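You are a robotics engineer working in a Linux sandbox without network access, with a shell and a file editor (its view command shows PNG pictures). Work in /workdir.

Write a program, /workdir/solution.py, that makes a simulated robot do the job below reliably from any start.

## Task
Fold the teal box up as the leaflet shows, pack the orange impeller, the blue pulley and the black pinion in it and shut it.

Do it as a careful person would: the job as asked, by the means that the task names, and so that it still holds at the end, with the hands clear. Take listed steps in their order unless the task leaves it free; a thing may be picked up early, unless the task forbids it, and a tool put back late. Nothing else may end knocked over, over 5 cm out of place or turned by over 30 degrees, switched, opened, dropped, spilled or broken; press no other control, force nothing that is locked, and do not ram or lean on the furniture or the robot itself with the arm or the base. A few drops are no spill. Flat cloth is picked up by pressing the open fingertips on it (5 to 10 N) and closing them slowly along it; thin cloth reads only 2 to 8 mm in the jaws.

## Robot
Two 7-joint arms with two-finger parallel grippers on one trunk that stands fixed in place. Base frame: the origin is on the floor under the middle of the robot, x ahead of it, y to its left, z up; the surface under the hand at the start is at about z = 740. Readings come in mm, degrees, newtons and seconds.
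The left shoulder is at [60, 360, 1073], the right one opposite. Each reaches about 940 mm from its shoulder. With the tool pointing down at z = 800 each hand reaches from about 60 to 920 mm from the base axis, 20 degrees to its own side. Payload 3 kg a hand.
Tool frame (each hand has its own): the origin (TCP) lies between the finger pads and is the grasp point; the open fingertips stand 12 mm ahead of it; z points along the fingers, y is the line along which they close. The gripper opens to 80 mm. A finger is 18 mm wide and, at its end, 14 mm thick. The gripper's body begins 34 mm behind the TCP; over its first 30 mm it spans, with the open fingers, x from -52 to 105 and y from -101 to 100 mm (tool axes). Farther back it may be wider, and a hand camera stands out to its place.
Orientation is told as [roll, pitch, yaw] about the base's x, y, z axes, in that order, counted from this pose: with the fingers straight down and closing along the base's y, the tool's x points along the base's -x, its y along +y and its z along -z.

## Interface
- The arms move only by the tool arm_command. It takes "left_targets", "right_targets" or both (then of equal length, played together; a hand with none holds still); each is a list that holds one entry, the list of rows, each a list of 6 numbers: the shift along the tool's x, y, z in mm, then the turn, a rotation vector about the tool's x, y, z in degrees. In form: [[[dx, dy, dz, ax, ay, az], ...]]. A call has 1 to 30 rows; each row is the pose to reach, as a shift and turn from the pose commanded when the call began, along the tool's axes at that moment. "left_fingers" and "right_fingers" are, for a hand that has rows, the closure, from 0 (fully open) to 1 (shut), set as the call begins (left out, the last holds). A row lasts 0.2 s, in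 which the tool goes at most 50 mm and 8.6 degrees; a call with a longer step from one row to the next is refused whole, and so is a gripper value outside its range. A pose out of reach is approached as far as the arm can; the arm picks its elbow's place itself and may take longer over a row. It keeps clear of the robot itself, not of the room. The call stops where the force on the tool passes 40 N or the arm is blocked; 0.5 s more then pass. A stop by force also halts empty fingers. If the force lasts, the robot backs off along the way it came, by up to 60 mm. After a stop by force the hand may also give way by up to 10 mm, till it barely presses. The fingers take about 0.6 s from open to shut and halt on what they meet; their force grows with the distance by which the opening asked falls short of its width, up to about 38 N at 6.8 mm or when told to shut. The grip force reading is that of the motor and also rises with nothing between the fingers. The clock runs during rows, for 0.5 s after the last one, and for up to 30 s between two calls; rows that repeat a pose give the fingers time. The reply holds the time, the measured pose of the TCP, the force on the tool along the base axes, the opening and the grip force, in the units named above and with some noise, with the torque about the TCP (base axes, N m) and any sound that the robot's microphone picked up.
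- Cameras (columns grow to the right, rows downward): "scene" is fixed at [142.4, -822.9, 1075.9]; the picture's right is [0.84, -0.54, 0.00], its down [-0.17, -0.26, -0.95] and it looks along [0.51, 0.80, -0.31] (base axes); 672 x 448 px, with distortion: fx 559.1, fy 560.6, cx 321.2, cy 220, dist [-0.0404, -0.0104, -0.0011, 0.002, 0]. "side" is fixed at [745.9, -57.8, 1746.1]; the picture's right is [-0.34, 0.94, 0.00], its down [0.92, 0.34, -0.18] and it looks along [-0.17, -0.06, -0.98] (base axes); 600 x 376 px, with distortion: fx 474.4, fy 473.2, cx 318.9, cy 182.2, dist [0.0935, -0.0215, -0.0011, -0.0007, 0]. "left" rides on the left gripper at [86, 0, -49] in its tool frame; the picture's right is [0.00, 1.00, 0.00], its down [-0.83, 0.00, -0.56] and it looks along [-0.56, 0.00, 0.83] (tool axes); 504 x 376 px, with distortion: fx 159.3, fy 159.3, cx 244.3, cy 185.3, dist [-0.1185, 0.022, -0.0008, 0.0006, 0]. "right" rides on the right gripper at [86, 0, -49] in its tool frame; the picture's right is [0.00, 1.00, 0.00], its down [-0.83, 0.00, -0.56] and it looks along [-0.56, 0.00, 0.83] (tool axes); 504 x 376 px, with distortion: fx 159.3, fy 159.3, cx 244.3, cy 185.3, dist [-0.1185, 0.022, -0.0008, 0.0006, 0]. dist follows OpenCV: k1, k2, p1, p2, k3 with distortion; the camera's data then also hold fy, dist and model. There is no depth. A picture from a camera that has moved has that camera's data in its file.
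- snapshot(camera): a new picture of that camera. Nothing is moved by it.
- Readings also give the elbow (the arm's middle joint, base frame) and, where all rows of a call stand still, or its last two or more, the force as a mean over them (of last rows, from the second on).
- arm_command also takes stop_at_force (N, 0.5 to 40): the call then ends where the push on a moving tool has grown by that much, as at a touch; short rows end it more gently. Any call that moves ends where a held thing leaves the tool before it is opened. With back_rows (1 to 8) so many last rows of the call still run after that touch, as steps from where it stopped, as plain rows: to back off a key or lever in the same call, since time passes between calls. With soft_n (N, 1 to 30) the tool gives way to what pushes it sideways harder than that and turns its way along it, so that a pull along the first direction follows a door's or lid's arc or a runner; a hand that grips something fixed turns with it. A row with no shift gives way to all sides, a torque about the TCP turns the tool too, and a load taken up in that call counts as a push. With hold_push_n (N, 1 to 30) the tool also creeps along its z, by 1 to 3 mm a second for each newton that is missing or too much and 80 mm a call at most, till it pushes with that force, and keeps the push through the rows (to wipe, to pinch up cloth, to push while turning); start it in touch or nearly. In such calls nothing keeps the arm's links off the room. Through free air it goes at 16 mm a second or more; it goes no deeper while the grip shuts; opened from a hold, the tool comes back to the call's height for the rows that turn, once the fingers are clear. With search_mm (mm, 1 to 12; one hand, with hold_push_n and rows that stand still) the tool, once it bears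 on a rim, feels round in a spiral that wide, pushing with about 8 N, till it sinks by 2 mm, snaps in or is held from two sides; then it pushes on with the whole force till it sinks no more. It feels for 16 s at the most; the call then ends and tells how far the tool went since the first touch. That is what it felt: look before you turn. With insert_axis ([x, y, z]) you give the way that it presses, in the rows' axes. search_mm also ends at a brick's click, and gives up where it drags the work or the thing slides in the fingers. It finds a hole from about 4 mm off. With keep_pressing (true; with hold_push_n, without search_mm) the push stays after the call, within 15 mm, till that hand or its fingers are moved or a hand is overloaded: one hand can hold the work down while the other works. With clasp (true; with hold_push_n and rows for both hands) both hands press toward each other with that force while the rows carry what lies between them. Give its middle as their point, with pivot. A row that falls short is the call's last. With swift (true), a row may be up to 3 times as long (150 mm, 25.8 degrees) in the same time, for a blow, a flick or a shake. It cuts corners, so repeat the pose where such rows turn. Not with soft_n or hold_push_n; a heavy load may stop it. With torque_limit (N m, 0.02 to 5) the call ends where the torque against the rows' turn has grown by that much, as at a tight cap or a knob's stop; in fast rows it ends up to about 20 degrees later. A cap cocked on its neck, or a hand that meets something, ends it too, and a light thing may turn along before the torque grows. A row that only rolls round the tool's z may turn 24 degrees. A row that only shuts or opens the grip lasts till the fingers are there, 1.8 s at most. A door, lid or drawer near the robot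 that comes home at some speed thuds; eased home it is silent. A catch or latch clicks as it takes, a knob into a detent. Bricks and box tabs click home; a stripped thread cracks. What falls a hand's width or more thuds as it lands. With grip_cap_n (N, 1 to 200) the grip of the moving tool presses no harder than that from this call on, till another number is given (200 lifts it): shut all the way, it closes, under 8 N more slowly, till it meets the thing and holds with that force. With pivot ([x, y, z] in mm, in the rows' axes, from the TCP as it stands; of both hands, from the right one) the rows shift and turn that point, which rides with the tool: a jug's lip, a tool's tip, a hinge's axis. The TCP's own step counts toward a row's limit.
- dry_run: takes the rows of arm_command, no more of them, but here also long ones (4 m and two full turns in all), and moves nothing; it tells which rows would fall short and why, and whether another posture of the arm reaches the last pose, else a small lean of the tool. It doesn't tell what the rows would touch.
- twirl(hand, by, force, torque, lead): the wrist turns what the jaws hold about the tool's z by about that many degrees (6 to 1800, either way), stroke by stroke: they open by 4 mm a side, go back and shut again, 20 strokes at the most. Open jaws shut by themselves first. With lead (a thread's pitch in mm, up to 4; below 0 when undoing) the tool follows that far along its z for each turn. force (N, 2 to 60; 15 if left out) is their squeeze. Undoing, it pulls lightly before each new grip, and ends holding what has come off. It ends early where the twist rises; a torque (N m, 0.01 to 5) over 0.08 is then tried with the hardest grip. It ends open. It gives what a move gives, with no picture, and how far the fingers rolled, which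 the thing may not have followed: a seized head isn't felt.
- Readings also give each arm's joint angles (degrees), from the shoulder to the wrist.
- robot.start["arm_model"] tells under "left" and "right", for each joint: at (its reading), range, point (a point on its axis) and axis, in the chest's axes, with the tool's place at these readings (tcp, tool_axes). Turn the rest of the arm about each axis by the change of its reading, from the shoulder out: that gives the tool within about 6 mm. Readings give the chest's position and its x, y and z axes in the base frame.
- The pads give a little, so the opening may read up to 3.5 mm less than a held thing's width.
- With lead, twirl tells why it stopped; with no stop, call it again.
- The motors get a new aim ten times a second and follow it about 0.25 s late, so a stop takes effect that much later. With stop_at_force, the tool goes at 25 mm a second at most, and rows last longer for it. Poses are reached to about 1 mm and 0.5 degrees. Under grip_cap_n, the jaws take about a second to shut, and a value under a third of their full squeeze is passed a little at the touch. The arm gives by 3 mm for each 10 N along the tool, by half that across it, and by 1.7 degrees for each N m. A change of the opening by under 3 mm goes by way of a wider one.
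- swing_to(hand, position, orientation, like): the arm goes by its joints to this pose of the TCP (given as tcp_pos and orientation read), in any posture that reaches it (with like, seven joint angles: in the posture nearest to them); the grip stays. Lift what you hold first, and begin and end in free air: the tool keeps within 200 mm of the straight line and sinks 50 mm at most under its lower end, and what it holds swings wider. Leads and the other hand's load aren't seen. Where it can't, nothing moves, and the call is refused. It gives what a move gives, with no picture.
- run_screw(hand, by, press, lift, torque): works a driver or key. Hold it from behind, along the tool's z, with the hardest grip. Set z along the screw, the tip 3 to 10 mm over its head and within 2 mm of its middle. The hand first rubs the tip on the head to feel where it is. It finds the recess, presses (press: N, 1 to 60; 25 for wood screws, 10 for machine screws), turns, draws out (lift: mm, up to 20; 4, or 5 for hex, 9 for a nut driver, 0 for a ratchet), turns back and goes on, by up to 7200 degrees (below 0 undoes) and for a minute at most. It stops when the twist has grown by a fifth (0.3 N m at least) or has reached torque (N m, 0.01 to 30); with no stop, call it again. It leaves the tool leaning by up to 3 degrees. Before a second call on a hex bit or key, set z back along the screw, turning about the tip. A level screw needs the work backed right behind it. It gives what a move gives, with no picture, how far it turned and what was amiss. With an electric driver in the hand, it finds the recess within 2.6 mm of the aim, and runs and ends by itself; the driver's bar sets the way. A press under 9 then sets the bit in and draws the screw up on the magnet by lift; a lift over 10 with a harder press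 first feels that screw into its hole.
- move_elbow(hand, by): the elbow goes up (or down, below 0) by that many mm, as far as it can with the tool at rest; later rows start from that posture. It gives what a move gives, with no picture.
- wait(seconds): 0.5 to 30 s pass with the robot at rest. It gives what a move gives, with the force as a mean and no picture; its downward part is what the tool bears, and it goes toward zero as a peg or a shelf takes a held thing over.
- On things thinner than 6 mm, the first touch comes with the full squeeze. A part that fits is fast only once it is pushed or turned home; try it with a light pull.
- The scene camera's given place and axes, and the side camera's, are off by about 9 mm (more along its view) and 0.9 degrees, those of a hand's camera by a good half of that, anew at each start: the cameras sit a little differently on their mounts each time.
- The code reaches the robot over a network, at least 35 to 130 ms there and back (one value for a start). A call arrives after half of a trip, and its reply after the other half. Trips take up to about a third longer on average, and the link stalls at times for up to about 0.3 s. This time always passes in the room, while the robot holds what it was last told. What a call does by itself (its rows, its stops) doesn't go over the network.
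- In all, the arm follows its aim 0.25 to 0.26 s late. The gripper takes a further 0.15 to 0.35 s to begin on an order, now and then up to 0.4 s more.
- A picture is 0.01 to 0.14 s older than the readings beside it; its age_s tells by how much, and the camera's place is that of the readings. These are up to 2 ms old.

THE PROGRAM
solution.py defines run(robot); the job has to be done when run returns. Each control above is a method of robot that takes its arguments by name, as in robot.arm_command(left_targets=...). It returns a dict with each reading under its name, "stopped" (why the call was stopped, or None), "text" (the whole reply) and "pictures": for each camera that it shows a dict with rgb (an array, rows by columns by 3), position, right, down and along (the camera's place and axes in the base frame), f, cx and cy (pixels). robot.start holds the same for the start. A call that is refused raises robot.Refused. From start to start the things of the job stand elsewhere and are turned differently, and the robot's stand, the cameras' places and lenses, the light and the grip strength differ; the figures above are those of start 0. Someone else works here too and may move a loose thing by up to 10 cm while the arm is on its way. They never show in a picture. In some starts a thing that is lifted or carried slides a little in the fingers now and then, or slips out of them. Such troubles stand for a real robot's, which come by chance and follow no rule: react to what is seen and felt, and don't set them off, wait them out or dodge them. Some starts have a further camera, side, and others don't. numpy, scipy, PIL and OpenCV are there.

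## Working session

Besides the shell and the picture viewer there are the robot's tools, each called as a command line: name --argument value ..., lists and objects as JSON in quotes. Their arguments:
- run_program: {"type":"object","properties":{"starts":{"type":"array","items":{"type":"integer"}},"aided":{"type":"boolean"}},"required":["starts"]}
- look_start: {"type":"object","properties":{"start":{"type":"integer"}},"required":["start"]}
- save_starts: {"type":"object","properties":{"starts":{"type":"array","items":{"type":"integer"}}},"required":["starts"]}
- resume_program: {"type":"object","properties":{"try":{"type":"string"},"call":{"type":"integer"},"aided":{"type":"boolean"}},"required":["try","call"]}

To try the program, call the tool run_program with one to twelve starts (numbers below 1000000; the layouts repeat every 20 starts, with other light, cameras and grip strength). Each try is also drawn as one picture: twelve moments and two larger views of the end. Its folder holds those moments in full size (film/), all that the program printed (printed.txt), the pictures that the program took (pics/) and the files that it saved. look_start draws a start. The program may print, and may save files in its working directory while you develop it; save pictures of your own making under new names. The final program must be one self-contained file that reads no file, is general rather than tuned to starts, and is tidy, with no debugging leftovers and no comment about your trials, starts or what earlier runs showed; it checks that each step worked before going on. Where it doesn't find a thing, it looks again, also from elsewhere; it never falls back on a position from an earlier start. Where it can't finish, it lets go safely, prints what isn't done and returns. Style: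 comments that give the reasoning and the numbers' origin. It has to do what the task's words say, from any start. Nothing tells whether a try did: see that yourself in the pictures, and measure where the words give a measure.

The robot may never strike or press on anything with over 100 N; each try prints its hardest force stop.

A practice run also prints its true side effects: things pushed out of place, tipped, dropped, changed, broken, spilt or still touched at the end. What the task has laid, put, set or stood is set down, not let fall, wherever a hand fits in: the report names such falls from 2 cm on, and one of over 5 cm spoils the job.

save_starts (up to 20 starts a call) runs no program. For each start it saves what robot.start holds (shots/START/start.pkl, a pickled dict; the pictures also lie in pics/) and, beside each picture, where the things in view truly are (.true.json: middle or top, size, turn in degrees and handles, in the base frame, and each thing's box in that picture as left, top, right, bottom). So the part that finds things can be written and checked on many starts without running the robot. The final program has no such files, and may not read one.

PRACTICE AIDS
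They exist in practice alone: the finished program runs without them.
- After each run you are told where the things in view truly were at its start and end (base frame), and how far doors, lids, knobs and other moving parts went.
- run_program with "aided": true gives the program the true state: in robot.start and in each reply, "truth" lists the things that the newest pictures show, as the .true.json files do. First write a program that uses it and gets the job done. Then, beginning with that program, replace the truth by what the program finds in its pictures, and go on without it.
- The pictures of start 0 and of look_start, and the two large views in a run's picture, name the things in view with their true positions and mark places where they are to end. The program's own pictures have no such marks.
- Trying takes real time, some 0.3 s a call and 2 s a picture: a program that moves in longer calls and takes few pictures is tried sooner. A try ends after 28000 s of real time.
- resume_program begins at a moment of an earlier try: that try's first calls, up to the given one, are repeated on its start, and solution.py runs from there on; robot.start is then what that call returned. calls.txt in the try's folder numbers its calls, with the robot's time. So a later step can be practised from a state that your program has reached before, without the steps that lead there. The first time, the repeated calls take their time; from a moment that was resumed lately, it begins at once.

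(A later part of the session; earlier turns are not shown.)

View /workdir/dev/ends_083.png

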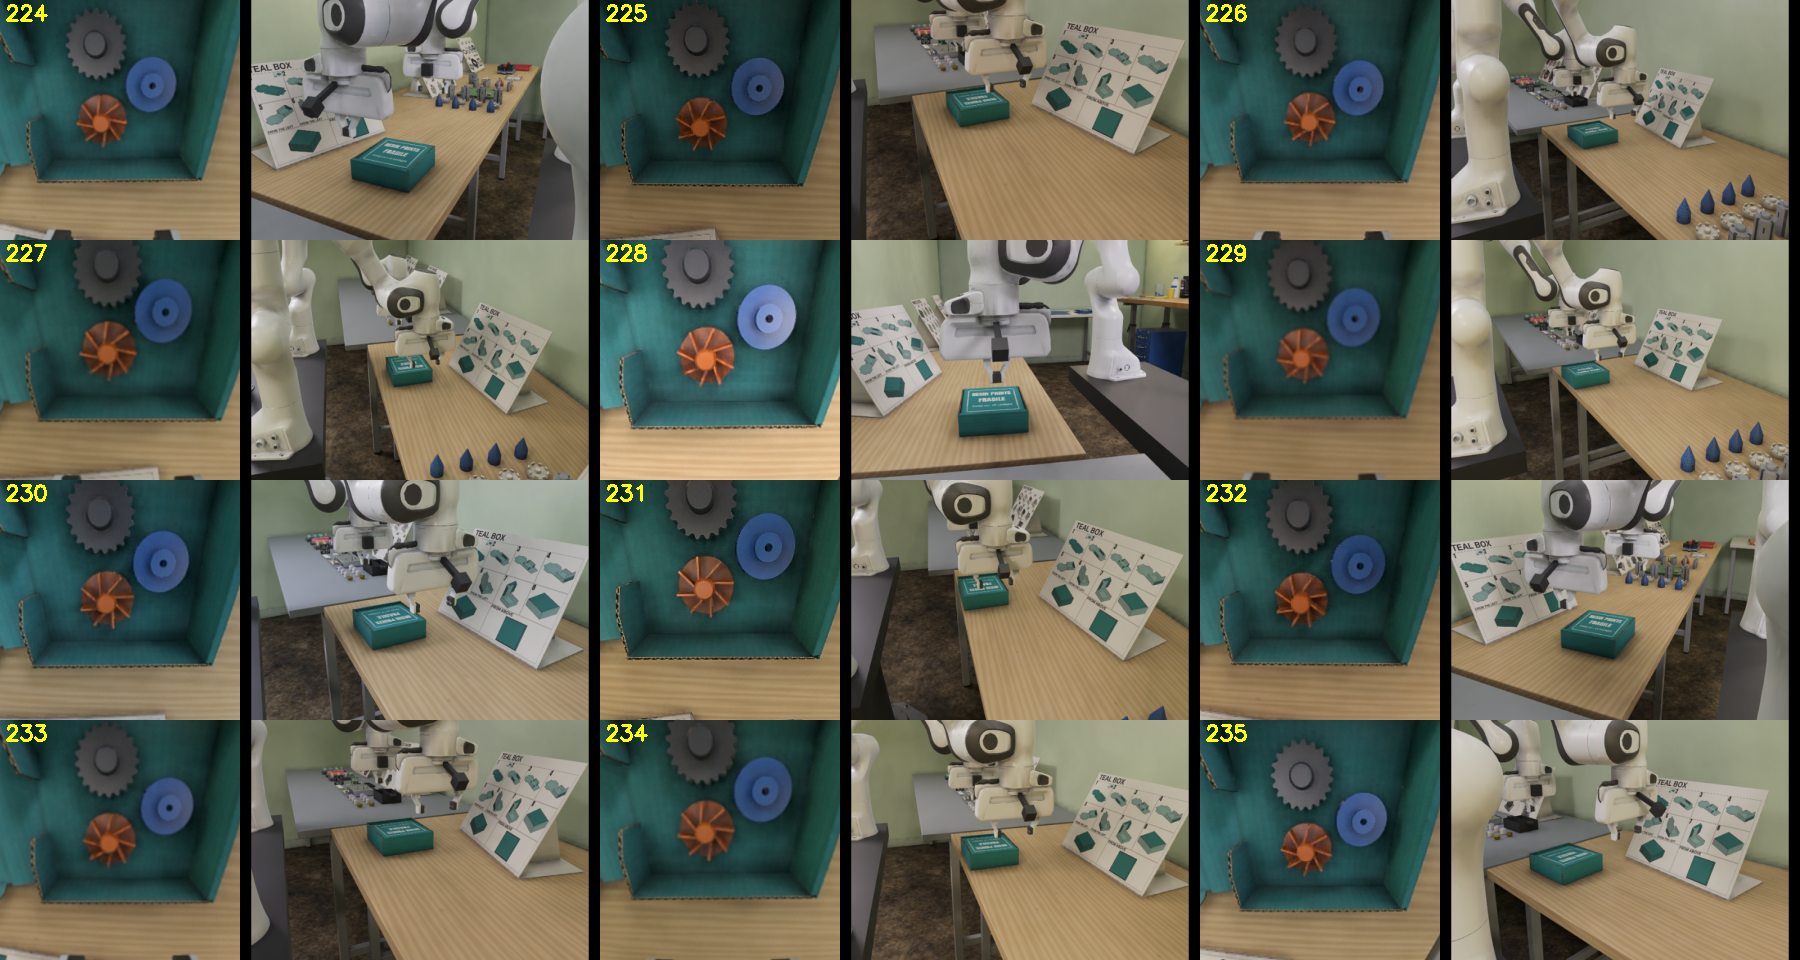

